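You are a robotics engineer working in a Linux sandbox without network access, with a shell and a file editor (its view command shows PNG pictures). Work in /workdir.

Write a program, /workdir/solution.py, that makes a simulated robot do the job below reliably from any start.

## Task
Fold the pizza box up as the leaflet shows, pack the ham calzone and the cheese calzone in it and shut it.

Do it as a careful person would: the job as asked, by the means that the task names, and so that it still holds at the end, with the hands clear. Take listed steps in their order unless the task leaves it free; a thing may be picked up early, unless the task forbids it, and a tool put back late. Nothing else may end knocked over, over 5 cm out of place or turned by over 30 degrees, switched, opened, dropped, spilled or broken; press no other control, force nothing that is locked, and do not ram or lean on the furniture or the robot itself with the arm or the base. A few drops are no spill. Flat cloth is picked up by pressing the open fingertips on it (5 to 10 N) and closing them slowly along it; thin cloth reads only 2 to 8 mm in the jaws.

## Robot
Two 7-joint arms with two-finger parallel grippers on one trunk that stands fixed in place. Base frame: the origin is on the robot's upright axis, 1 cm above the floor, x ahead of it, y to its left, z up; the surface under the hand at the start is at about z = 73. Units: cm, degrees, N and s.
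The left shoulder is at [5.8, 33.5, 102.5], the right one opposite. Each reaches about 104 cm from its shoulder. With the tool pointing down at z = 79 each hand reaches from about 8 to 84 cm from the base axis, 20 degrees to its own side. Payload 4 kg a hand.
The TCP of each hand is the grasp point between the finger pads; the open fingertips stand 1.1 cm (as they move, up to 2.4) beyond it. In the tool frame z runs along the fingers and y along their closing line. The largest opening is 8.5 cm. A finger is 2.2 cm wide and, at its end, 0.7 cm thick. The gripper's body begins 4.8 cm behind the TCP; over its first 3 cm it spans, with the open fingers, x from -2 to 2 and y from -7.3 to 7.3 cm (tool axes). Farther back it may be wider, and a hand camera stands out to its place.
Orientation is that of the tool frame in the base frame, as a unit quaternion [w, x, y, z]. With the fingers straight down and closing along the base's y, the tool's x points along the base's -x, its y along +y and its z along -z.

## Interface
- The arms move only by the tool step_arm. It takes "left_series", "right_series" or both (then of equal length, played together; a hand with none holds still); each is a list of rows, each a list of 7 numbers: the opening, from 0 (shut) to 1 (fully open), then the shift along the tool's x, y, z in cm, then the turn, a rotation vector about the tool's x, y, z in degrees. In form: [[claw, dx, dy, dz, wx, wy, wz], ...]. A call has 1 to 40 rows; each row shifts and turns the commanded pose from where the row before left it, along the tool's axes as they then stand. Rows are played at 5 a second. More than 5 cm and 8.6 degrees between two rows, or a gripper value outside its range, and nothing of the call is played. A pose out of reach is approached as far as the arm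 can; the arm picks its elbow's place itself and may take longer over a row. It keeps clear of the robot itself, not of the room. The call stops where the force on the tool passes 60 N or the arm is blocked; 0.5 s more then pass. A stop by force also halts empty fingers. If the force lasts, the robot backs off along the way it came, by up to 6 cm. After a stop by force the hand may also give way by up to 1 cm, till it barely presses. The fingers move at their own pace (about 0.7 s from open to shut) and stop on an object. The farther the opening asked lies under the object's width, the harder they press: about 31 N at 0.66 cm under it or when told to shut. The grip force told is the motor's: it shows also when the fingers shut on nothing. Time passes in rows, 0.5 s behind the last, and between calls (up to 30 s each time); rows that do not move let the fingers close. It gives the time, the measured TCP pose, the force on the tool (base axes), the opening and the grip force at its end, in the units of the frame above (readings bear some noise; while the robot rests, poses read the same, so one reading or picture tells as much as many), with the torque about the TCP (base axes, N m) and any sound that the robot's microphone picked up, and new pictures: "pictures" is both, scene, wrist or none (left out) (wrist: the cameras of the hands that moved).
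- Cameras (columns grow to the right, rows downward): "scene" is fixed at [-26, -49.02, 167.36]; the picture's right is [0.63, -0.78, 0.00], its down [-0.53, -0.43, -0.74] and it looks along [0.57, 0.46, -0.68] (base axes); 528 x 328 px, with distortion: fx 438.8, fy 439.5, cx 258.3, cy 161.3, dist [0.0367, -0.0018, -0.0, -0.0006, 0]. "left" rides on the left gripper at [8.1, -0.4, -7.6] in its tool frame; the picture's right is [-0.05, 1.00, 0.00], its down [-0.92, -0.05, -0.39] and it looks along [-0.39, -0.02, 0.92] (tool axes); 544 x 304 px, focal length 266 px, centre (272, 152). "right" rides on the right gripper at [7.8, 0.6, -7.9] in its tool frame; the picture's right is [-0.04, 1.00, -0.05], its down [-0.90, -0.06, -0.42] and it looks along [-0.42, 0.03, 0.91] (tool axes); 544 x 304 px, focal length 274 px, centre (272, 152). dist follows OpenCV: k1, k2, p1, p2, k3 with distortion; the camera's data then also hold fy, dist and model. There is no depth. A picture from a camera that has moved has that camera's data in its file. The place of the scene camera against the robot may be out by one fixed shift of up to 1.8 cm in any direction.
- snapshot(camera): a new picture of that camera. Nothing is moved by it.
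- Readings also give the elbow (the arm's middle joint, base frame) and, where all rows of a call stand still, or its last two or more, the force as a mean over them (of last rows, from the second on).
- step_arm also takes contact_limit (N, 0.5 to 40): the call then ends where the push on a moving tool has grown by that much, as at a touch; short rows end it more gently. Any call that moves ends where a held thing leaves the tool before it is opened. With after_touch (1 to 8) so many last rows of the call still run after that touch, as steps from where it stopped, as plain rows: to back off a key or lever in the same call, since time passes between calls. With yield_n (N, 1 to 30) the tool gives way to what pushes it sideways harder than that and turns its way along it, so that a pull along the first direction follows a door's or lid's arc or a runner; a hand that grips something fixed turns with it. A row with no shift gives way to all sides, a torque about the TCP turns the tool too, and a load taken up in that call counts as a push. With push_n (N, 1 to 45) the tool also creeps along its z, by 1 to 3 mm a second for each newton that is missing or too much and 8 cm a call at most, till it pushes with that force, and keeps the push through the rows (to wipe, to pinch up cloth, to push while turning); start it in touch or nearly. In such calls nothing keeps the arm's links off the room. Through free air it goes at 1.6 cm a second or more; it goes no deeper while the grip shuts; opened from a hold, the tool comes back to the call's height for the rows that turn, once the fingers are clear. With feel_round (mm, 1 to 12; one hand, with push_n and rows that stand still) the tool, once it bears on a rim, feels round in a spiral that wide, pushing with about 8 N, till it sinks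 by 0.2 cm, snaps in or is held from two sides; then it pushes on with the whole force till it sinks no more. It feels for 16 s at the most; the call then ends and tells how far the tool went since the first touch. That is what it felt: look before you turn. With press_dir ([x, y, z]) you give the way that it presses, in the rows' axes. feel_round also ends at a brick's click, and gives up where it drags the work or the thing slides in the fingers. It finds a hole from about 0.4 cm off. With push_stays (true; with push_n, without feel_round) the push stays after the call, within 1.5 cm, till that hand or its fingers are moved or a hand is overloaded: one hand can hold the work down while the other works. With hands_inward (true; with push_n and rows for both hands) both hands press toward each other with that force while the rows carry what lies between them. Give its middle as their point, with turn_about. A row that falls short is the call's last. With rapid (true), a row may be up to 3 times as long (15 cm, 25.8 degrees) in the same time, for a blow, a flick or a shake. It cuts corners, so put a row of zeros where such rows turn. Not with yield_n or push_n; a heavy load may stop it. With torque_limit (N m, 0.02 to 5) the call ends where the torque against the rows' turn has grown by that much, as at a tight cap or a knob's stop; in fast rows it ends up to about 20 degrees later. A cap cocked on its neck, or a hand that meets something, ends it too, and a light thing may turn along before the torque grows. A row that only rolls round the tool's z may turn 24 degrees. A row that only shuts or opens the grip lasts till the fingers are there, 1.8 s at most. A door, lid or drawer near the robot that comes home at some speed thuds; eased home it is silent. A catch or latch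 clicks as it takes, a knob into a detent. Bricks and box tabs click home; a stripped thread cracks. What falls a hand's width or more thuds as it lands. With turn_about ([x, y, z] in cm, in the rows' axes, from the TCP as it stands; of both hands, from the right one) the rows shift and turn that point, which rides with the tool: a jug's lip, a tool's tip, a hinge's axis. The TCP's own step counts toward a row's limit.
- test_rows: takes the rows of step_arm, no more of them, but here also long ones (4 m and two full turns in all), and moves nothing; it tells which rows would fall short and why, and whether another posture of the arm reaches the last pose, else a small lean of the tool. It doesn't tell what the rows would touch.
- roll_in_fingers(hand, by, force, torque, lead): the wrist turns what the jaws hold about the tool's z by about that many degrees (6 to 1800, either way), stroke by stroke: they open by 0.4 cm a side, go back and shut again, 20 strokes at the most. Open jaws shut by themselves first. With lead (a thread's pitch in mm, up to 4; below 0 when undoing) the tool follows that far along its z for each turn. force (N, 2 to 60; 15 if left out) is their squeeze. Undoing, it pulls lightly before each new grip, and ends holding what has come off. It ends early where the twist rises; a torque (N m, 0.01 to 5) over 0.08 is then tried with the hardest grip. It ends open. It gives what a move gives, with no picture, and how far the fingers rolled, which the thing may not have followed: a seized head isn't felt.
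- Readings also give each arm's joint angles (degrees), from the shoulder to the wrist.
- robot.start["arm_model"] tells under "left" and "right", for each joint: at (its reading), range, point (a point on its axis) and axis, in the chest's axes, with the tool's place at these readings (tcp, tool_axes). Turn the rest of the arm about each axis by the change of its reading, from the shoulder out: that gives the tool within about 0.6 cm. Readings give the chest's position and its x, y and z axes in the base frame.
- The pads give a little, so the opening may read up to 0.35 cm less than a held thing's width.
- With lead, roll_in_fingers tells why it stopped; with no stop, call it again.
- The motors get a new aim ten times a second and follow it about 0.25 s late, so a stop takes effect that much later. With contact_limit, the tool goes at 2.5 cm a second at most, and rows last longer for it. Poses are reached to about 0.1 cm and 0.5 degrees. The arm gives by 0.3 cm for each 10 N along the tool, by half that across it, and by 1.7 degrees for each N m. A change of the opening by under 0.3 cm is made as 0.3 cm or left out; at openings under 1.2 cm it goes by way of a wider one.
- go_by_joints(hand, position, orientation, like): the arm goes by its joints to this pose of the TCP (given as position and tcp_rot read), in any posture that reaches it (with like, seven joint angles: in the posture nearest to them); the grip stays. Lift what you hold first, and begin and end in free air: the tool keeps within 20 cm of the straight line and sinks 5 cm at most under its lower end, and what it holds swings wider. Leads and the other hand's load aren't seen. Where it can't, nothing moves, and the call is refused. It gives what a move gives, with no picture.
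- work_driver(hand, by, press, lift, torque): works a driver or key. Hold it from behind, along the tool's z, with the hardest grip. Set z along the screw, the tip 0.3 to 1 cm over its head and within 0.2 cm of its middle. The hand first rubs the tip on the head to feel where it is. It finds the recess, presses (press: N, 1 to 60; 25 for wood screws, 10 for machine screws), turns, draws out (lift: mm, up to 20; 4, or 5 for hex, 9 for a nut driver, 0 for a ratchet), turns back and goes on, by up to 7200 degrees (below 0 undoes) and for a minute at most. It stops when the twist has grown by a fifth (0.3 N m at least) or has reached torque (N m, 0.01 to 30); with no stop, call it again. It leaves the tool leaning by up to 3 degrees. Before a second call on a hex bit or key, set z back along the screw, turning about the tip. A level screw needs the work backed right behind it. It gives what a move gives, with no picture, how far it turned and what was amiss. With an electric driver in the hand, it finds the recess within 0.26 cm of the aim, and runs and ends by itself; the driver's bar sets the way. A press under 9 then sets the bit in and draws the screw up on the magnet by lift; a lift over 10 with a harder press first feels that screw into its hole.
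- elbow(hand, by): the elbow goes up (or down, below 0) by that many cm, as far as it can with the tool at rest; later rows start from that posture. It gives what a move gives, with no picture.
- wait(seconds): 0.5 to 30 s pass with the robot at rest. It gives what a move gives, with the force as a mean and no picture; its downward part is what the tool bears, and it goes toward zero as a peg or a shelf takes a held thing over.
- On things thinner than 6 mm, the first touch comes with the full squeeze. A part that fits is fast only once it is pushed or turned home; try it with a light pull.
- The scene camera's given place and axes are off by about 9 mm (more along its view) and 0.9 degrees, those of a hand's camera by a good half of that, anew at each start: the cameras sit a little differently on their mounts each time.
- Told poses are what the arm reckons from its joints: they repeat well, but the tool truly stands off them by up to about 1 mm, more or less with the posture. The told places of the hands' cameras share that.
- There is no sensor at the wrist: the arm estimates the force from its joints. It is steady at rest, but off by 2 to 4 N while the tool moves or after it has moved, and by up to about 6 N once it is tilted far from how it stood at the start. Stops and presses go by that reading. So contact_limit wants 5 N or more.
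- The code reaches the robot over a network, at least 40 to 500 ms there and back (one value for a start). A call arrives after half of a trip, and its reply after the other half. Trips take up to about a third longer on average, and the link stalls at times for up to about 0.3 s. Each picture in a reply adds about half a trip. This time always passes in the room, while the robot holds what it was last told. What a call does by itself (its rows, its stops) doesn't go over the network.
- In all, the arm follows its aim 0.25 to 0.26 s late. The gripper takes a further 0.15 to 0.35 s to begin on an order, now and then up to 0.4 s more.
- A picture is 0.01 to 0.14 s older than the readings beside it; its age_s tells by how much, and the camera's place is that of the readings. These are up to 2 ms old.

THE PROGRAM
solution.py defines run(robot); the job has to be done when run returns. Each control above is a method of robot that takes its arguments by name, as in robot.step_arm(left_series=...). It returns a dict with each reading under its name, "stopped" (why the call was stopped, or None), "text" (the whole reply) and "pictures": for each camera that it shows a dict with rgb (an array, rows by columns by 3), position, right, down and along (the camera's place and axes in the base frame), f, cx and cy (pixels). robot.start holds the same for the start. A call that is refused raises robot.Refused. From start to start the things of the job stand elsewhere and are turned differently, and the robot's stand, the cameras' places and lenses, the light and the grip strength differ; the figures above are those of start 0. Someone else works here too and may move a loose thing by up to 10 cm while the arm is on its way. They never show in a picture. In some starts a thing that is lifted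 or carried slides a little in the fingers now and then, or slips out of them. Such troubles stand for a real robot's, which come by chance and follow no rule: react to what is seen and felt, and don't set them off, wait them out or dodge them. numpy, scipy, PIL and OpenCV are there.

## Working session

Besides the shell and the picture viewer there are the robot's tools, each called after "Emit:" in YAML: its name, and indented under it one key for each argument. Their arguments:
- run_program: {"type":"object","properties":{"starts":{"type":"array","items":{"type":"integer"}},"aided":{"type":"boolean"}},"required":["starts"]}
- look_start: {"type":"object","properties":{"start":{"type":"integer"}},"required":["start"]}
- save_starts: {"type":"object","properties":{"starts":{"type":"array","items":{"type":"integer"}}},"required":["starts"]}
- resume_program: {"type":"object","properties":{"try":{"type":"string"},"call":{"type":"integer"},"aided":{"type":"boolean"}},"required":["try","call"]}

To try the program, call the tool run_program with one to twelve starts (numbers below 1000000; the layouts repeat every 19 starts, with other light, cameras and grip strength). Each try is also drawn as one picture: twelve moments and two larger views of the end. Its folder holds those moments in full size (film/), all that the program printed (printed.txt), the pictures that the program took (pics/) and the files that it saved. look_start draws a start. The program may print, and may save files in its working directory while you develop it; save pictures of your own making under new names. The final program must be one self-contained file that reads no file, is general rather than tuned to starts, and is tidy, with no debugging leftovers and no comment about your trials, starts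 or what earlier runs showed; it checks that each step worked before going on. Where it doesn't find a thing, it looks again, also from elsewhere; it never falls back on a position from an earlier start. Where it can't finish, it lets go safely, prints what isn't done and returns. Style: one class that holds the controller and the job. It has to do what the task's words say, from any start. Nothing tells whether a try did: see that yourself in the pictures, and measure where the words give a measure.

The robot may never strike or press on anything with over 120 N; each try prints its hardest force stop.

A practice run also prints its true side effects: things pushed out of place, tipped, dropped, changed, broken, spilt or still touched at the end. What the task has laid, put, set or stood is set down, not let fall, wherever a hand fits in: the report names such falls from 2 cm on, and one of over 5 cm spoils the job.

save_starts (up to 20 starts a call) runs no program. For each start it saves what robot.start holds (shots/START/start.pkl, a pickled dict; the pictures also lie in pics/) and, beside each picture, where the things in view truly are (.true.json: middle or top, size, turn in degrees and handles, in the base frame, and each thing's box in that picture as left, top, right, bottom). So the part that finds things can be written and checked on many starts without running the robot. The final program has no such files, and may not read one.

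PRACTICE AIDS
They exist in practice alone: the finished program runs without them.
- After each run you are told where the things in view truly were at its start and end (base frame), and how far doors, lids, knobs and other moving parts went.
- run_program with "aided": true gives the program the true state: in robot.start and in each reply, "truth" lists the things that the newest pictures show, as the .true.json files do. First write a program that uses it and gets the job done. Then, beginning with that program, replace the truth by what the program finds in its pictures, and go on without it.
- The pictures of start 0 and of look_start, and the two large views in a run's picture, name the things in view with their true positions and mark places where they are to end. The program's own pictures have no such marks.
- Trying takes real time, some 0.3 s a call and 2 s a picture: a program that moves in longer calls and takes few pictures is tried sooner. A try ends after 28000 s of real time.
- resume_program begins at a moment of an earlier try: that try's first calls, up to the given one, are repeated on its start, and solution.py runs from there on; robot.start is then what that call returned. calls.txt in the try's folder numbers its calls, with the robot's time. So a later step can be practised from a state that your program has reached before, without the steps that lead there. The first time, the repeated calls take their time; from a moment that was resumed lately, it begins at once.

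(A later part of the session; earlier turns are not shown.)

```bash
cd /workdir && wc -l src/*.py dev/*.py && cat src/00_head.py src/10_init.py
```

```text
   114 src/00_head.py
    17 src/10_init.py
   294 src/20_motion.py
   147 src/30_box.py
   252 src/40_fold.py
   217 src/50_see.py
   105 src/60_room.py
   266 src/70_job.py
    27 dev/base0.py
   165 dev/base1.py
    21 dev/brief.py
    18 dev/cal.py
    28 dev/cal2.py
    15 dev/col.py
  1412 dev/core.py
   107 dev/dbg.py
    10 dev/e1.py
     9 dev/ed.py
    13 dev/ev.py
    28 dev/feas.py
    24 dev/feas2.py
     4 dev/full.py
    32 dev/kin.py
     9 dev/mk.py
    11 dev/mont.py
    21 dev/off.py
    15 dev/pack_aided.py
     6 dev/rest.py
    15 dev/sv.py
    30 dev/tr.py
    17 dev/vis.py
  3449 total
"""Folds a pizza box from its blank, packs two calzones in it and shuts it.

One hand pins the card to the table while the other raises a panel by its edge and
bends it well past upright, so that it stays up after springing back.

Units are cm, degrees and N. The box frame has its origin on the table under the middle
of the box's floor, y toward the lid, x to the right and z up.
"""
from contextlib import suppress
from functools import partial
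from itertools import product
from types import SimpleNamespace

import cv2
import numpy as np
from scipy.ndimage import gaussian_filter, grey_erosion
from scipy.optimize import least_squares
from scipy.spatial.transform import Rotation

X, Y, Z = np.eye(3)
HANDS = ("left", "right")
OTHER = {"left": "right", "right": "left"}

# The arms: link lengths, joint senses and the joint angles that a plan may use.
UPPER_ARM, FOREARM, WRIST_TO_TCP = 42.08, 31.43, 30.95
JOINT_SENSE = {"left": np.array([-1, 1, 1, 1, 1, 1, 1]), "right": np.array([1, 1, -1, 1, -1, 1, -1])}
JOINT_LIMIT = np.array([160, 118, 160, 139, 160, 110, 163])
ARM_STIFFNESS = 15
AWKWARD = 7
SWIVELS = np.array([-45, -30, -15, 0, 15, 30, 45])

# The gripper: its stroke, the end face of the shut fingers and balls (x, y, z, radius) that cover it.
JAW_STROKE, FINGER_WIDTH, FINGER_THICKNESS, TIP = 8.5, 2.2, 0.68, 2.4
HAND_BALLS = np.array([
    (0, 0, 1.3, 1.3), (0, 0, -1, 1.7), (0, 1.5, -3.5, 2), (0, -1.5, -3.5, 2), (0, 4.1, -7, 2.4), (0, -4.1, -7, 2.4),
    (0, 0, -8, 3.8), (0, 0, -11.5, 4), (0, 0, -16, 4.6), (0, 0, -21, 4.6), (8, 0, -9, 2.7), (-4, 0, -11, 2.5),
    (5.5, 2.5, -15.5, 2.7), (5.5, -2.5, -15.5, 2.7), (0, 0, -26, 4.7), (0, 0, -31, 5.2)])
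RADII = np.r_[HAND_BALLS[:, 3], 4.5, 4.5, 4.5, 4.8, 6, 5.3, 5.3, 5.5]
WRIST_BALL = 14

# The blank: half the floor's width, panel lengths and where the lid's creases lie.
CARD = 0.3
HALF, WALL, WALL_TOP, INNER_WALL = 7.65, 4.3, 0.7, 4.0
EAR_CREASE, FRONT_EAR, BACK_EAR = 7.33, 5.4, 4.86
LID_HALF, LID_END, WING, FLAP = 7.2, 26.26, 3.4, 3.4
LID = LID_END - HALF - WALL

# The creases in the leaflet's order: the angle at which each comes to rest, and the least that will do.
STAGES = [{"side-1": (81, 74), "side1": (81, 74)},
          {"ear-1-1": (82, 68), "ear1-1": (82, 68), "ear-11": (82, 68), "ear11": (82, 68)},
          {"inner": (86, 65)}, {"front": (45, 30)}, {"top": (93, 75)},
          {"wing-1": (88, 83), "wing1": (88, 83), "flap": (57, 42)}, {"back": (22, 12)}, {"lid": (23, 10)}]
RESTS = {name: rest for stage in STAGES for name, (rest, _) in stage.items()}
FOLLOWERS = {"side-1": {"ear-1-1": -12, "ear-11": -12}, "side1": {"ear1-1": -12, "ear11": -12}, "inner": {"top": 10},
             "top": {"side-1": 90, "side1": 90, "ear-1-1": 90, "ear1-1": 90, "front": 89, "inner": 86}, "lid": {"back": 46}}
OUTCOMES = {"top": {"front": range(35, 75, 5), "top": (10, 35)}, "lid": {"back": range(10, 65, 4), "lid": range(0, 40, 6)},
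            "shut": {"back": range(35, 91, 5), "lid": range(20, 80, 5)}}
TRAY_STEPS, LID_STEPS = list(RESTS)[:9], list(RESTS)[9:] + ["shut"]

# The other things: heights that the arms keep above, a calzone's outline and changes of colour that mark edges.
STOVE_HEIGHT, POT_HEIGHT, LEAFLET_HEIGHT, LEAFLET_LEAN, BOARD, CALZONE_HEIGHT = 23, 43, 27, 15, 1.0, 2.5
CALZONE = np.c_[[0, 2.5, 4.7, 5.1, 4.7, 3.6, 1.95, 0, -1.95, -3.6, -4.7, -5.1, -4.7, -2.5, 0],
                [-2.35, -2.3, -2.05, -1.5, 0, 1.2, 2.05, 2.35, 2.05, 1.2, 0, -1.5, -2.05, -2.3, -2.35], np.zeros(15)]
BERTHS = np.array([(-2.9, 0.4, CARD), (2.9, 0.4, CARD)])
BRIGHTER, WARMER = np.array([0.2, 0.4, 0.4]), np.array([1.0, 0, -1])


def cos(angle):
    return np.cos(np.radians(angle))


def sin(angle):
    return np.sin(np.radians(angle))


def norm(vectors):
    return np.linalg.norm(vectors, axis=-1)


def unit(vectors):
    return vectors / np.maximum(norm(vectors), 1e-9)[..., None]


def turn(axis, angles):
    """Rotation matrices about an axis."""
    vectors = np.radians(angles)[..., None] * np.asarray(axis, float)
    return Rotation.from_rotvec(vectors.reshape(-1, 3)).as_matrix().reshape(vectors.shape + (3,))


def attitude(heading, lean=0, toward=0):
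    """Tool axes with the fingers down, the camera on the side of `heading` and the wrist leaning `toward`."""
    return turn([-sin(toward), cos(toward), 0], lean) @ turn(Z, heading) @ np.diag([1.0, -1, -1])


def attitudes(headings, towards, leans=(14, 28)):
    """Choices of tool axes, upright or leaning, each with a cost."""
    return [(attitude(heading, lean, toward), lean / 14) for heading in headings
            for lean, toward in [(0, 0), *product(leans, towards)]]


def face_normal(outline):
    return unit(np.cross(outline, np.roll(outline, -1, 0)).sum(0))


def along_line(corners, spacing):
    """Evenly spaced points on a chain of straight lines."""
    corners = np.asarray(corners, float)
    parts = [np.linspace(a, b, int(norm(b - a) / spacing) + 1, endpoint=False) for a, b in zip(corners, corners[1:])]
    return np.vstack(parts + [corners[-1:]])


class PizzaBoxPacker:
    """The controller and the job. A step that cannot be done raises RuntimeError."""


    def __init__(self, robot):
        self.robot, self.reading = robot, robot.start
        chest = np.array(robot.start["chest position"])
        self.shoulder = {"left": chest + (6, 33, 0), "right": chest + (6, -33, 0)}
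        self.aim = {hand: self.pose(hand) for hand in HANDS}
        self.opening = {hand: min(robot.start[hand + "_width"], JAW_STROKE) for hand in HANDS}
        self.pinning, self.gripping, self.relief, self.clicks = None, None, Z * 3, 0
        self.cameras, self.mounts = {}, {camera: np.zeros(6) for camera in ("scene", *HANDS)}
        for hand, (place, axes) in self.aim.items():
            picture = robot.start["pictures"][hand]
            self.cameras[hand] = (picture["position"] - place) @ axes, unit(picture["along"] @ axes + 0.7 * Z)
        self.table, self.table_middle, self.table_edges, self.obstacles, self.patches = 74.0, None, None, {}, []
        self.box, self.folds = np.zeros(3), dict.fromkeys(RESTS, 0.0)
        points, _, out, _ = self.rims(self.folds)
        self.cut = np.isinf(self.first_hit(self.panels(self.folds).values(), Z * 99, points + 0.05 * out))
```

```bash
cd /workdir && cat src/20_motion.py
```

```text
    # ---- Moving the hands ----

    def pose(self, hand):
        w, x, y, z = self.reading[hand + "_tcp_rot"]
        return np.array(self.reading[hand + "_position"], float), Rotation.from_quat([x, y, z, w]).as_matrix()

    def force(self, hand):
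        return np.array(self.reading[hand + "_wrist_force"], float)

    def rows(self, hand, poses, pace):
        """Rows that lead in straight lines through poses (place, axes and maybe opening), at most `pace` cm each."""
        rows = []
        for goal, goal_axes, *opening in poses:
            (place, axes), width = self.aim[hand], self.opening[hand]
            widen = opening[0] - width if opening else 0
            spin = Rotation.from_matrix(axes.T @ goal_axes).as_rotvec(degrees=True)
            count = int(np.ceil(max(1, norm(goal - place) / pace, abs(widen) / pace, norm(spin) / 8)))
            for step in range(count):
                shift = (axes @ turn(spin, step / count)).T @ (goal - place)
                claw = np.clip((width + widen * (step + 1) / count) / JAW_STROKE, 0, 1)
                rows.append([claw, *(shift / count), *(spin / count)])
            self.aim[hand], self.opening[hand] = (goal, goal_axes), width + widen
        return np.array(rows).tolist()

    def glide(self, hand, poses=(), pace=3.0, rest=0, **options):
        """Moves through the poses and rests for some rows. Returns False where a touch or a slip ended the move."""
        if len(poses):
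            balls = self.balls_along(hand, poses)
            for gaps in self.gap(balls, self.balls_now(OTHER[hand]), RADII), self.room_gap(balls):
                if gaps.min() < min(gaps[0] - 0.3, -0.7):
                    raise RuntimeError(f"the {hand} arm has no room for its move")
        rows = self.rows(hand, poses, pace)
        return self.play({hand: rows + self.rows(hand, [self.aim[hand]] * rest, pace)}, **options)

    def play(self, rows, **options):
        for first in range(0, max(map(len, rows.values())), 40):
            series = {hand + "_series": rows[hand][first:first + 40] for hand in rows}
            self.reading = self.robot.step_arm(**series, **options)
            self.clicks += (self.reading.get("heard") or "").count("click")
            stop = self.reading["stopped"] or next((key for key in self.reading if "out of reach" in key), None)
            if stop:
                self.aim = {each: self.pose(each) for each in HANDS}
                if "as much as was asked" in stop or "left the tool" in stop or "blocked" in stop and "push_n" in options:
                    return False
                raise RuntimeError(stop)
        return True

    def set_jaws(self, hand, width):
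        if abs(width - self.opening[hand]) > 0.05:
            self.opening[hand] = float(np.clip(width, 0, JAW_STROKE))
            self.glide(hand, rest=2)

    def pin(self, hand, pose, force=38):
        """Comes down on the card at this pose and keeps pressing it straight on the table."""
        place, axes = pose
        press = dict(push_stays=True, press_dir=(axes.T @ -Z).tolist())
        self.glide(hand, [(place + Z * 0.8, axes)])
        for _ in range(6):
            sideways, bearing = self.force(hand) * (1, 1, 0), self.force(hand)[2]
            if norm(sideways) < 6 and bearing > 0.9 * force:
                break
            eased = [(self.aim[hand][0] + sideways / ARM_STIFFNESS, axes)] if bearing > 10 else []
            if not self.glide(hand, eased, pace=0.4, rest=2 if eased else 6, push_n=force, **press):
                force *= 0.75
        self.relief = (place - self.aim[hand][0]) * (1, 1, 0) + Z * force / ARM_STIFFNESS
        self.aim[hand] = self.pose(hand)
        self.pinning = hand
        if self.force(hand)[2] < force / 2:
            raise RuntimeError("the holding hand does not bear on the box")

    def unpin(self):
        """Takes the holding hand's push back the way it was built up, so that the box is not dragged."""
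        hand, self.pinning = self.pinning, None
        if hand:
            place, axes = self.aim[hand] = self.pose(hand)
            self.glide(hand, [(place + self.relief, axes), (place + self.relief + Z, axes)], pace=0.8)
            self.aim[hand] = self.pose(hand)

    def rise(self, hand, height=8):
        """Lifts the fingertips to this height over the table, straight up or along the tool, as there is more room."""
        place, axes = self.pose(hand)
        missing = self.table + height - (place + TIP * axes[:, 2])[2]
        if missing > 1.2:
            ways = [[(place + way * missing * part, axes) for part in (0.5, 1)] for way in (Z, axes[:, 2] / axes[2, 2])]
            balls = np.array([self.balls_along(hand, way)[1:] for way in ways])
            gaps = np.minimum(self.gap(balls, self.balls_now(OTHER[hand]), RADII), self.room_gap(balls))
            best = np.minimum(gaps.min(1), 1.5).argmax()
            self.stand_aside(OTHER[hand], balls[best], 0)
            self.glide(hand, ways[best][-1:])

    def let_go(self):
        """Opens the jaws a little from what they hold; a calzone is first set down."""
        hand = self.gripping
        if hand:
            place, axes = self.pose(hand)
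            drop = (place + TIP * axes[:, 2])[2] - self.table - BOARD
            if self.opening[hand] > 3 and self.reading[hand + "_finger_force"] > 1 and drop > 1.5:
                self.glide(hand, [(place - Z * drop, axes)], pace=0.5, contact_limit=5)
            self.gripping = None
            self.set_jaws(hand, max(self.reading[hand + "_width"] + 0.9, 2.5))

    def free_hands(self):
        """Takes both hands off the work, the higher one first."""
        self.unpin()
        self.let_go()
        for hand in sorted(HANDS, key=lambda each: -self.pose(each)[0][2]):
            self.rise(hand)
            self.set_jaws(hand, 0)

    # ---- The arms' postures and what they may hit ----

    def solve_arm(self, hand, places, axes, swivels):
        """Joint angles and elbows for tool poses, with the elbow swung to the left by `swivels`."""
        shoulder = self.shoulder[hand]
        reach = places - WRIST_TO_TCP * axes[..., 2] - shoulder
        span, ahead = norm(reach)[..., None], unit(reach)
        up = unit(Z - ahead * ahead[..., 2:])
        foot = np.minimum((UPPER_ARM ** 2 - FOREARM ** 2 + span ** 2) / (2 * span), UPPER_ARM - 1e-3)
        aside = up * cos(swivels)[..., None] + np.cross(up, ahead) * sin(swivels)[..., None]
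        upper = foot * ahead + np.sqrt(UPPER_ARM ** 2 - foot ** 2) * aside
        u, f = unit(upper), unit(reach - upper)
        hinge = unit(np.cross(u, f))
        wrist = np.stack([np.cross(hinge, f), hinge, f], -2) @ axes
        joints = np.degrees(np.stack([
            np.arctan2(u[..., 1], u[..., 0]), np.arccos(u[..., 2]),
            np.arctan2(hinge[..., 2], -np.cross(hinge, u)[..., 2]), np.arccos(np.clip((u * f).sum(-1), -1, 1)),
            np.arctan2(wrist[..., 1, 2], wrist[..., 0, 2]), np.arccos(np.clip(wrist[..., 2, 2], -1, 1)),
            np.arctan2(-wrist[..., 2, 1], wrist[..., 2, 0])], -1))
        flipped = joints * [1, 1, 1, 1, 1, -1, 1] + [0, 0, 0, 0, 180, 0, 180]
        joints = np.where(abs(joints[..., 4:5]) > 100, flipped, joints)
        return (joints * JOINT_SENSE[hand] + 180) % 360 - 180, shoulder + upper

    def place_arm(self, hand, joints):
        """Tool poses and elbows for joint angles."""
        q = np.moveaxis(joints * JOINT_SENSE[hand], -1, 0)
        upper = turn(Z, q[0]) @ turn(Y, q[1]) @ turn(Z, q[2])
        fore = upper @ turn(Y, q[3])
        axes = fore @ turn(Z, q[4]) @ turn(Y, q[5]) @ turn(Z, q[6] + 180)
        elbows = self.shoulder[hand] + UPPER_ARM * upper[..., 2]
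        return elbows + FOREARM * fore[..., 2] + WRIST_TO_TCP * axes[..., 2], axes, elbows

    def posture(self, hand):
        """The model's joint angles and swivel that match the readings."""
        swivels = np.arange(-100.0, 101)
        joints, elbows = self.solve_arm(hand, *self.pose(hand), swivels)
        best = norm(elbows - self.reading[hand + "_elbow"]).argmin()
        read = np.array(self.reading[hand + "_joint angles"])
        twins = np.array([joints[best], joints[best] * [1, 1, 1, 1, 1, -1, 1] + [0, 0, 0, 0, 180, 0, 180]])
        offsets = (twins - read + 180) % 360 - 180
        return read + offsets[norm(offsets).argmin()], swivels[best]

    def balls(self, hand, places, axes, elbows):
        """Centres of the balls that cover the hand and the arm."""
        gripper = places[..., None, :] + HAND_BALLS[:, :3] @ np.swapaxes(axes, -1, -2)
        wrists, elbows = (places - WRIST_TO_TCP * axes[..., 2])[..., None, :], elbows[..., None, :]
        fore = wrists + (elbows - wrists) * np.linspace(0.2, 1, 5)[:, None]
        upper = elbows + (self.shoulder[hand] - elbows) * np.linspace(0.2, 0.6, 3)[:, None]
        return np.concatenate([np.broadcast_to(gripper, fore.shape[:-2] + gripper.shape[-2:]), fore, upper], -2)

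    def balls_now(self, hand):
        return self.balls(hand, *self.pose(hand), np.array(self.reading[hand + "_elbow"]))

    def follow(self, hand, places, axes, swivels):
        """Joint angles and elbows along strokes (..., key poses, ...): the elbow swings so that the joints move least."""
        keys = []
        for pose in zip(np.moveaxis(places, -2, 0), np.moveaxis(axes, -3, 0)):
            if keys:
                joints, nudged = (self.solve_arm(hand, *pose, swivels + nudge)[0] for nudge in (0, 1))
                slope, change = (np.array([nudged - joints, joints - keys[-1][0]]) + 90) % 180 - 90
                swivels = swivels - np.clip((slope * change).sum(-1) / (slope ** 2).sum(-1), -30, 30)
            keys.append(self.solve_arm(hand, *pose, swivels))
        return [np.stack(part, -2) for part in zip(*keys)]

    def balls_along(self, hand, poses):
        places, axes = (np.array([pose[part] for pose in (self.pose(hand), *poses)]) for part in (0, 1))
        return self.balls(hand, places, axes, self.follow(hand, places, axes, self.posture(hand)[1])[1])

    @staticmethod
    def gap(balls, others, other_radii, first=0):
        """Least distance from each set of an arm's balls (from the `first` on) to some other balls."""
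        radii, balls = RADII[first:balls.shape[-2]], balls[..., first:, :]
        squares = (balls ** 2).sum(-1)[..., None] + (others ** 2).sum(-1) - 2 * balls @ others.T
        return ((np.sqrt(np.maximum(squares, 0)) - other_radii).min(-1, initial=99) - radii).min(-1)

    def distance(self, points, kind=""):
        """How far each point is from the nearest obstacle of a kind; obstacles are bounded by planes."""
        gaps = np.full(points.shape[:-1], 99.0)
        for name, planes in self.obstacles.items():
            if kind in name:
                gaps = np.minimum(gaps, (points @ planes[:, :3].T - planes[:, 3]).max(-1))
        return gaps

    def room_gap(self, balls):
        """Least distance from each set of an arm's balls to the room. Only the fingers may come near the table."""
        return np.minimum((self.distance(balls) - RADII).min(-1), (balls[..., 2] - self.table - RADII)[..., 4:].min(-1))

    def postures(self, hand, places, axes, costs):
        """The usable postures for candidate strokes (n, key poses, ...), cheapest first."""
        index, swivels = np.repeat(np.arange(len(places)), len(SWIVELS)), np.tile(SWIVELS, len(places))
        joints, elbows = self.follow(hand, places[index], axes[index], swivels)
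        slack = np.minimum((JOINT_LIMIT - abs(joints)).min((1, 2)), joints[..., 3].min(1) - 24)
        keep = (slack > 0) & (abs(np.diff(joints, axis=1)) < 90).all((1, 2))
        index, swivels, joints, elbows, slack = index[keep], swivels[keep], joints[keep], elbows[keep], slack[keep]
        balls = self.balls(hand, places[index], axes[index], elbows)
        gaps = self.room_gap(balls).min(1)
        costs = (np.asarray(costs)[index] + (swivels / 45) ** 2 + np.maximum(0, 1 - slack / 15)
                 + np.maximum(0, 2 - gaps / 2) + np.maximum(0, 2 - abs(joints[..., 5]).min(1) / 10)
                 + abs(joints[:, 0] - self.reading[hand + "_joint angles"]).max(1) / 150)
        order = [i for i in costs.argsort() if gaps[i] > 0.5]
        return SimpleNamespace(index=index[order], swivels=swivels[order], balls=balls[order], costs=costs[order])

    def routes(self, hand, pose, swivel):
        """Yields chains of joint angles that lead to a pose without touching anything, shortest first."""
        start, start_swivel = self.posture(hand)
        goal = self.solve_arm(hand, *pose, np.array(swivel))[0]
        others, card = self.balls_now(OTHER[hand]), self.to_base(self.card_points(self.folds))

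        def gaps(joints):
            balls = self.balls(hand, *self.place_arm(hand, joints))
            return np.stack([self.room_gap(balls) - 1.5, self.gap(balls, others, RADII) - 1.5,
                             self.gap(balls, card, 1.0), balls[..., 0, 2] - self.table - 5,
                             (JOINT_LIMIT + 5 - abs(joints)).min(-1), joints[..., 3] - 15], -1)

        def lifted(joints, end, end_swivel):
            place, axes = end
            home = unit((self.shoulder[hand] - place) * (1, 1, 0))
            shifts = np.array([Z * rise + home * back for rise, back in product((0, 5, 12, 20), (0, 7, 16))])
            vias = self.solve_arm(hand, place + shifts, axes, np.array(end_swivel))[0]
            return np.vstack([joints, vias[1:]])

        def clear(a, b):
            key = a.tobytes() + b.tobytes()
            if key not in known:
                known[key] = (gaps(np.linspace(a, b, int(abs(b - a).max() / 2) + 3)) > least).all()
            return known[key]

        known, (at_start, at_goal) = {}, gaps(np.array([start, goal]))
        least = np.minimum(np.minimum(at_start, np.maximum(at_goal, -1.2)) - 0.3, 0)
        chains = []
        for out, back in product(lifted(start, self.pose(hand), start_swivel), lifted(goal, pose, swivel)):
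            for middle in (out, np.r_[out[:6], back[6]], np.r_[back[:6], out[6]]):
                chain = np.array([start, out, middle, back, goal])
                chains.append(chain[np.r_[True, np.diff(chain, axis=0).any(1)]])
        chains.sort(key=lambda chain: (abs(np.diff(chain, axis=0)).max(1) + 20).sum())
        return (chain[1:] for chain in chains if all(map(clear, chain, chain[1:])))

    def try_travel(self, hand, pose, swivel):
        """Takes the hand through free air to a pose. Returns whether there was a way."""
        chain = next(self.routes(hand, pose, swivel), None)
        for joints in () if chain is None else chain:
            self.swing(hand, joints)
        return chain is not None

    def swing(self, hand, joints):
        """Goes straight to these joint angles, or else leads the tool along the same way by rows."""
        places, turns, _ = self.place_arm(hand, np.linspace(self.posture(hand)[0], joints, 9)[1:])
        try:
            self.reading = self.robot.go_by_joints(
                hand=hand, position=places[-1].tolist(), like=joints.tolist(),
                orientation=np.roll(Rotation.from_matrix(turns[-1]).as_quat(), 1).tolist())
        except self.robot.Refused:
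            self.glide(hand, list(zip(places, turns)))
        self.aim[hand] = places[-1], turns[-1]
        if self.reading["stopped"]:
            self.aim = {each: self.pose(each) for each in HANDS}
            raise RuntimeError(f"the {hand} arm was stopped on its way")

    def stand_aside(self, hand, keep_clear, margin):
        """Parks the hand well away from the other arm's postures in `keep_clear` if it is within `margin` of them."""
        others, radii = keep_clear.reshape(-1, 3), np.tile(RADII, len(keep_clear))
        if hand in (self.pinning, self.gripping) or self.gap(self.balls_now(hand), others, radii) > margin:
            return
        place, axes = self.pose(hand)
        heading = np.degrees(np.arctan2(axes[1, 0], axes[0, 0]))
        spots = [(self.shoulder[hand] * (1, 1, 0) + (x, y, self.table + z), attitude(angle)) for x, y, z, angle in
                 product(range(16, 60, 8), range(-32, 33, 8), (14, 24, 34, 44), (heading, -60, 0, 60))]
        places, turns = (np.array(part)[:, None] for part in zip(*spots))
        found = self.postures(hand, places, turns, norm(places[:, 0] - place) / 15)
        gaps = np.minimum(self.gap(found.balls[:, 0], others, radii),
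                          self.gap(found.balls[:, 0], self.balls_now(OTHER[hand]), RADII) + 1)
        costs = found.costs + np.maximum(12 - gaps, 0) * (margin + 2) / 8
        for i in [i for i in costs.argsort() if gaps[i] > 3][:25]:
            if self.try_travel(hand, spots[found.index[i]], found.swivels[i]):
                return
        raise RuntimeError(f"the {hand} hand finds no room to stand aside")

    def travel(self, hand, pose, swivel, stroke_balls):
        """Takes the hand to the pose where a stroke begins; the other hand makes way unless it holds the box."""
        self.stand_aside(OTHER[hand], stroke_balls, 1.5)
        if not self.try_travel(hand, pose, swivel):
            self.stand_aside(OTHER[hand], np.vstack([stroke_balls, [self.balls_now(hand)]]), 9)
            if not self.try_travel(hand, pose, swivel):
                raise RuntimeError(f"the {hand} hand finds no free way")
```

```bash
cd /workdir && cat src/30_box.py
```

```text
    # ---- The box as a model ----

    def to_base(self, points):
        return np.asarray(points, float) @ turn(Z, self.box[2]).T + (*self.box[:2], self.table)

    def to_box(self, points):
        return (np.asarray(points, float) - (*self.box[:2], self.table)) @ turn(Z, self.box[2])

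    def spread(self, boxes, points):
        """Where box points lie in the base frame for each of many poses of the box."""
        return points @ turn(Z, -boxes[..., 2]) + (boxes * (1, 1, 0) + Z * self.table)[..., None, :]

    @staticmethod
    def panels(folds):
        """The outline of each panel in the box frame, at the middle of the card, for these fold angles."""
        front, top, inner = -HALF - WALL, -HALF - WALL - WALL_TOP, -HALF - WALL - WALL_TOP - INNER_WALL
        back, edge = HALF + WALL, HALF + WALL

        def mirrored(*half):
            return list(half) + [(-x, y) for x, y in reversed(half)]

        # name: parent, a point on the crease, the way out from it, outline
        parts = {
            "floor": (None, None, None, mirrored((HALF, -HALF), (HALF, HALF))),
            "front": ("floor", (0, -HALF), -Y, mirrored((HALF, -HALF), (HALF, front))),
            "top": ("front", (0, front), -Y, mirrored((7.3, front), (7.3, top))),
            "inner": ("top", (0, top), -Y, mirrored((7.3, top), (7.1, inner), (5.8, inner), (5.6, inner - 0.27),
                                                    (2.7, inner - 0.27), (2.5, inner))),
            "back": ("floor", (0, HALF), Y, mirrored((HALF, HALF), (HALF, back))),
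            "lid": ("back", (0, back), Y, mirrored((LID_HALF, back), (LID_HALF, LID_END))),
            "flap": ("lid", (0, LID_END), Y, mirrored((6.7, LID_END), (5.5, LID_END + FLAP)))}
        for sx in (-1, 1):
            side = [(HALF, -EAR_CREASE), (edge, -EAR_CREASE), (edge, EAR_CREASE), (HALF, EAR_CREASE)]
            wing = [(LID_HALF, 12.4), (8.5, 12.9), (9.6, 14.0), (10.3, 15.2), (LID_HALF + WING, 16.3),
                    (LID_HALF + WING, 24.2), (LID_HALF, 25.4)]
            parts[f"side{sx}"] = "floor", (sx * HALF, 0), sx * X, np.array(side) * (sx, 1)
            parts[f"wing{sx}"] = "lid", (sx * LID_HALF, 0), sx * X, np.array(wing) * (sx, 1)
            for sy, end in ((-1, EAR_CREASE + FRONT_EAR), (1, EAR_CREASE + BACK_EAR)):
                ear = [(7.8, EAR_CREASE), (7.8, end), (10.8, end), (11.8, end - 2), (11.8, EAR_CREASE)]
                parts[f"ear{sx}{sy}"] = f"side{sx}", (0, sy * EAR_CREASE), sy * Y, np.array(ear) * (sx, sy)
        outlines = {}
        for name, (_, _, _, outline) in parts.items():
            points, link = np.c_[outline, np.full(len(outline), CARD / 2)], name
            while link != "floor":
                parent, crease, out, _ = parts[link]
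                pivot = np.r_[crease, CARD / 2]
                points, link = (points - pivot) @ turn(np.cross(out, Z), folds[link]).T + pivot, parent
            outlines[name] = points
        return outlines

    def card_points(self, folds):
        """Points on the rims of the panels that stand off the table."""
        points = np.vstack([along_line(outline, 1.2) for outline in self.panels(folds).values()])
        return points[points[:, 2] > 1.5]

    def finger(self, point, axes, facing=(0, 0, 0)):
        """The pose that puts the shut fingers' tip on a box point: its lowest rim, or the one toward `facing`."""
        lead = axes.T @ (facing - Z / 2)
        rim = np.clip(lead[:2] * 8, -1, 1) * (FINGER_WIDTH / 2, FINGER_THICKNESS)
        axes = turn(Z, self.box[2]) @ axes
        return self.to_base(point) - axes @ (*rim, TIP), axes

    def jaws(self, point, axes, width):
        """The pose and opening that put the middle between the open fingertips on a box point."""
        tip = TIP + 5.715 * (np.sqrt(1 - (width / 11.43 - 0.103) ** 2) - 0.9947)
        axes = turn(Z, self.box[2]) @ axes
        return self.to_base(point) - axes[:, 2] * tip, axes, width

    # ---- Planning: a stroke is a list of key poses, with a cost and a tag that names it ----

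    def pin_choices(self, spots, folds):
        """Poses that put the lowest corner of the shut fingers on a spot (x, y, z, cost) and keep off raised card."""
        leans = [(0, 0)] + list(product((14, 26, 38), range(0, 360, 30)))
        choices = list(product(range(0, 360, 45), leans))
        axes = np.array([attitude(heading, *lean) for heading, lean in choices])
        corners = np.c_[np.clip(-8 * axes[:, 2, :2], -1, 1) * (FINGER_WIDTH / 2, FINGER_THICKNESS),
                        np.full(len(axes), TIP)]
        spots = np.repeat(np.array(spots, float), len(axes), 0)
        copies = len(spots) // len(axes)
        places = spots[:, :3] - np.tile(np.einsum("nij,nj->ni", axes, corners), (copies, 1))
        costs = spots[:, 3] + np.tile([(lean / 30) ** 2 for _, (lean, _) in choices], copies)
        axes = np.tile(axes, (copies, 1, 1))
        balls = places[:, None] + HAND_BALLS[:, :3] @ np.swapaxes(axes, 1, 2)
        card = np.vstack([self.card_points(each) for each in folds])
        keep = self.gap(balls, card, 0.9, first=0 if spots[0, 2] < 1 else 2) > 0
        keep &= self.on_table(self.to_base(spots[:, :3]), 1.5)
        return self.to_base(places[keep])[:, None], turn(Z, self.box[2]) @ axes[keep, None], costs[keep]

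    @staticmethod
    def stacked(strokes):
        places, axes = (np.array([[pose[part] for pose in poses] for poses, _, _ in strokes]) for part in (0, 1))
        return places, axes, [cost for _, cost, _ in strokes]

    def plan_solo(self, strokes, hands=HANDS):
        """Picks the hand and the stroke that suit each other best."""
        best = SimpleNamespace(cost=np.inf)
        for hand in hands if strokes else ():
            work = self.postures(hand, *self.stacked(strokes))
            if len(work.costs) and work.costs[0] < best.cost:
                poses, _, tag = strokes[work.index[0]]
                best = SimpleNamespace(cost=work.costs[0], hand=hand, poses=poses, tag=tag, swivel=work.swivels[0],
                                       balls=work.balls[0], pin=None)
        return best

    def pick_pin(self, pins, hold, stroke_balls, limit=np.inf):
        """The best of the holder's postures that leaves room for a stroke of the other arm, or None."""
        alive = np.arange(min(np.searchsorted(hold.costs, limit), 1200))
        gaps = np.full(len(alive), 99.0)
        for balls in stroke_balls[::-1]:
            gaps = np.minimum(gaps, self.gap(hold.balls[alive, 0], balls, RADII))
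            alive, gaps = alive[gaps > 0.3], gaps[gaps > 0.3]
        arm = stroke_balls[:, WRIST_BALL:]
        arms = self.gap(hold.balls[alive, 0], arm.reshape(-1, 3), np.tile(RADII[WRIST_BALL:], len(arm)), first=WRIST_BALL)
        costs = hold.costs[alive] + np.maximum(0, 2.5 - gaps) + np.maximum(0, 3 - arms / 3) ** 2
        if costs.min(initial=np.inf) >= limit:
            return None
        best = alive[costs.argmin()]
        return SimpleNamespace(cost=costs.min(), swivel=hold.swivels[best], balls=hold.balls[best],
                               pose=(pins[0][hold.index[best], 0], pins[1][hold.index[best], 0]))

    def plan_pair(self, strokes, pins, hands=HANDS, alone=0):
        """Picks a hand, a stroke and a pin for the other hand. The first `alone` poses are passed without the pin."""
        best = SimpleNamespace(cost=np.inf)
        for hand in hands if strokes else ():
            work = self.postures(hand, *self.stacked(strokes))
            if not len(work.costs) or work.costs[0] > best.cost:
                continue
            hold = self.postures(OTHER[hand], *pins)
            for index, swivel, balls, cost in zip(work.index, work.swivels, work.balls, work.costs):
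                pin = self.pick_pin(pins, hold, balls[alone:], best.cost - cost)
                if pin:
                    poses, _, tag = strokes[index]
                    best = SimpleNamespace(cost=cost + pin.cost, hand=hand, poses=poses, tag=tag, swivel=swivel,
                                           balls=balls, pin=pin)
        return best

    def take_places(self, plan):
        """Brings the working hand to where its stroke begins, after the other has pinned the box if that is planned."""
        if plan.cost == np.inf:
            raise RuntimeError("the work is out of reach")
        if plan.pin:
            holder, (place, axes), balls = OTHER[plan.hand], plan.pin.pose, plan.pin.balls
            self.travel(holder, (place + Z * 8, axes), plan.pin.swivel, np.vstack([balls, balls + Z * 8]))
            self.track_box([holder])
            self.pin(holder, plan.pin.pose)
        self.travel(plan.hand, plan.poses[0][:2], plan.swivel, plan.balls)
```

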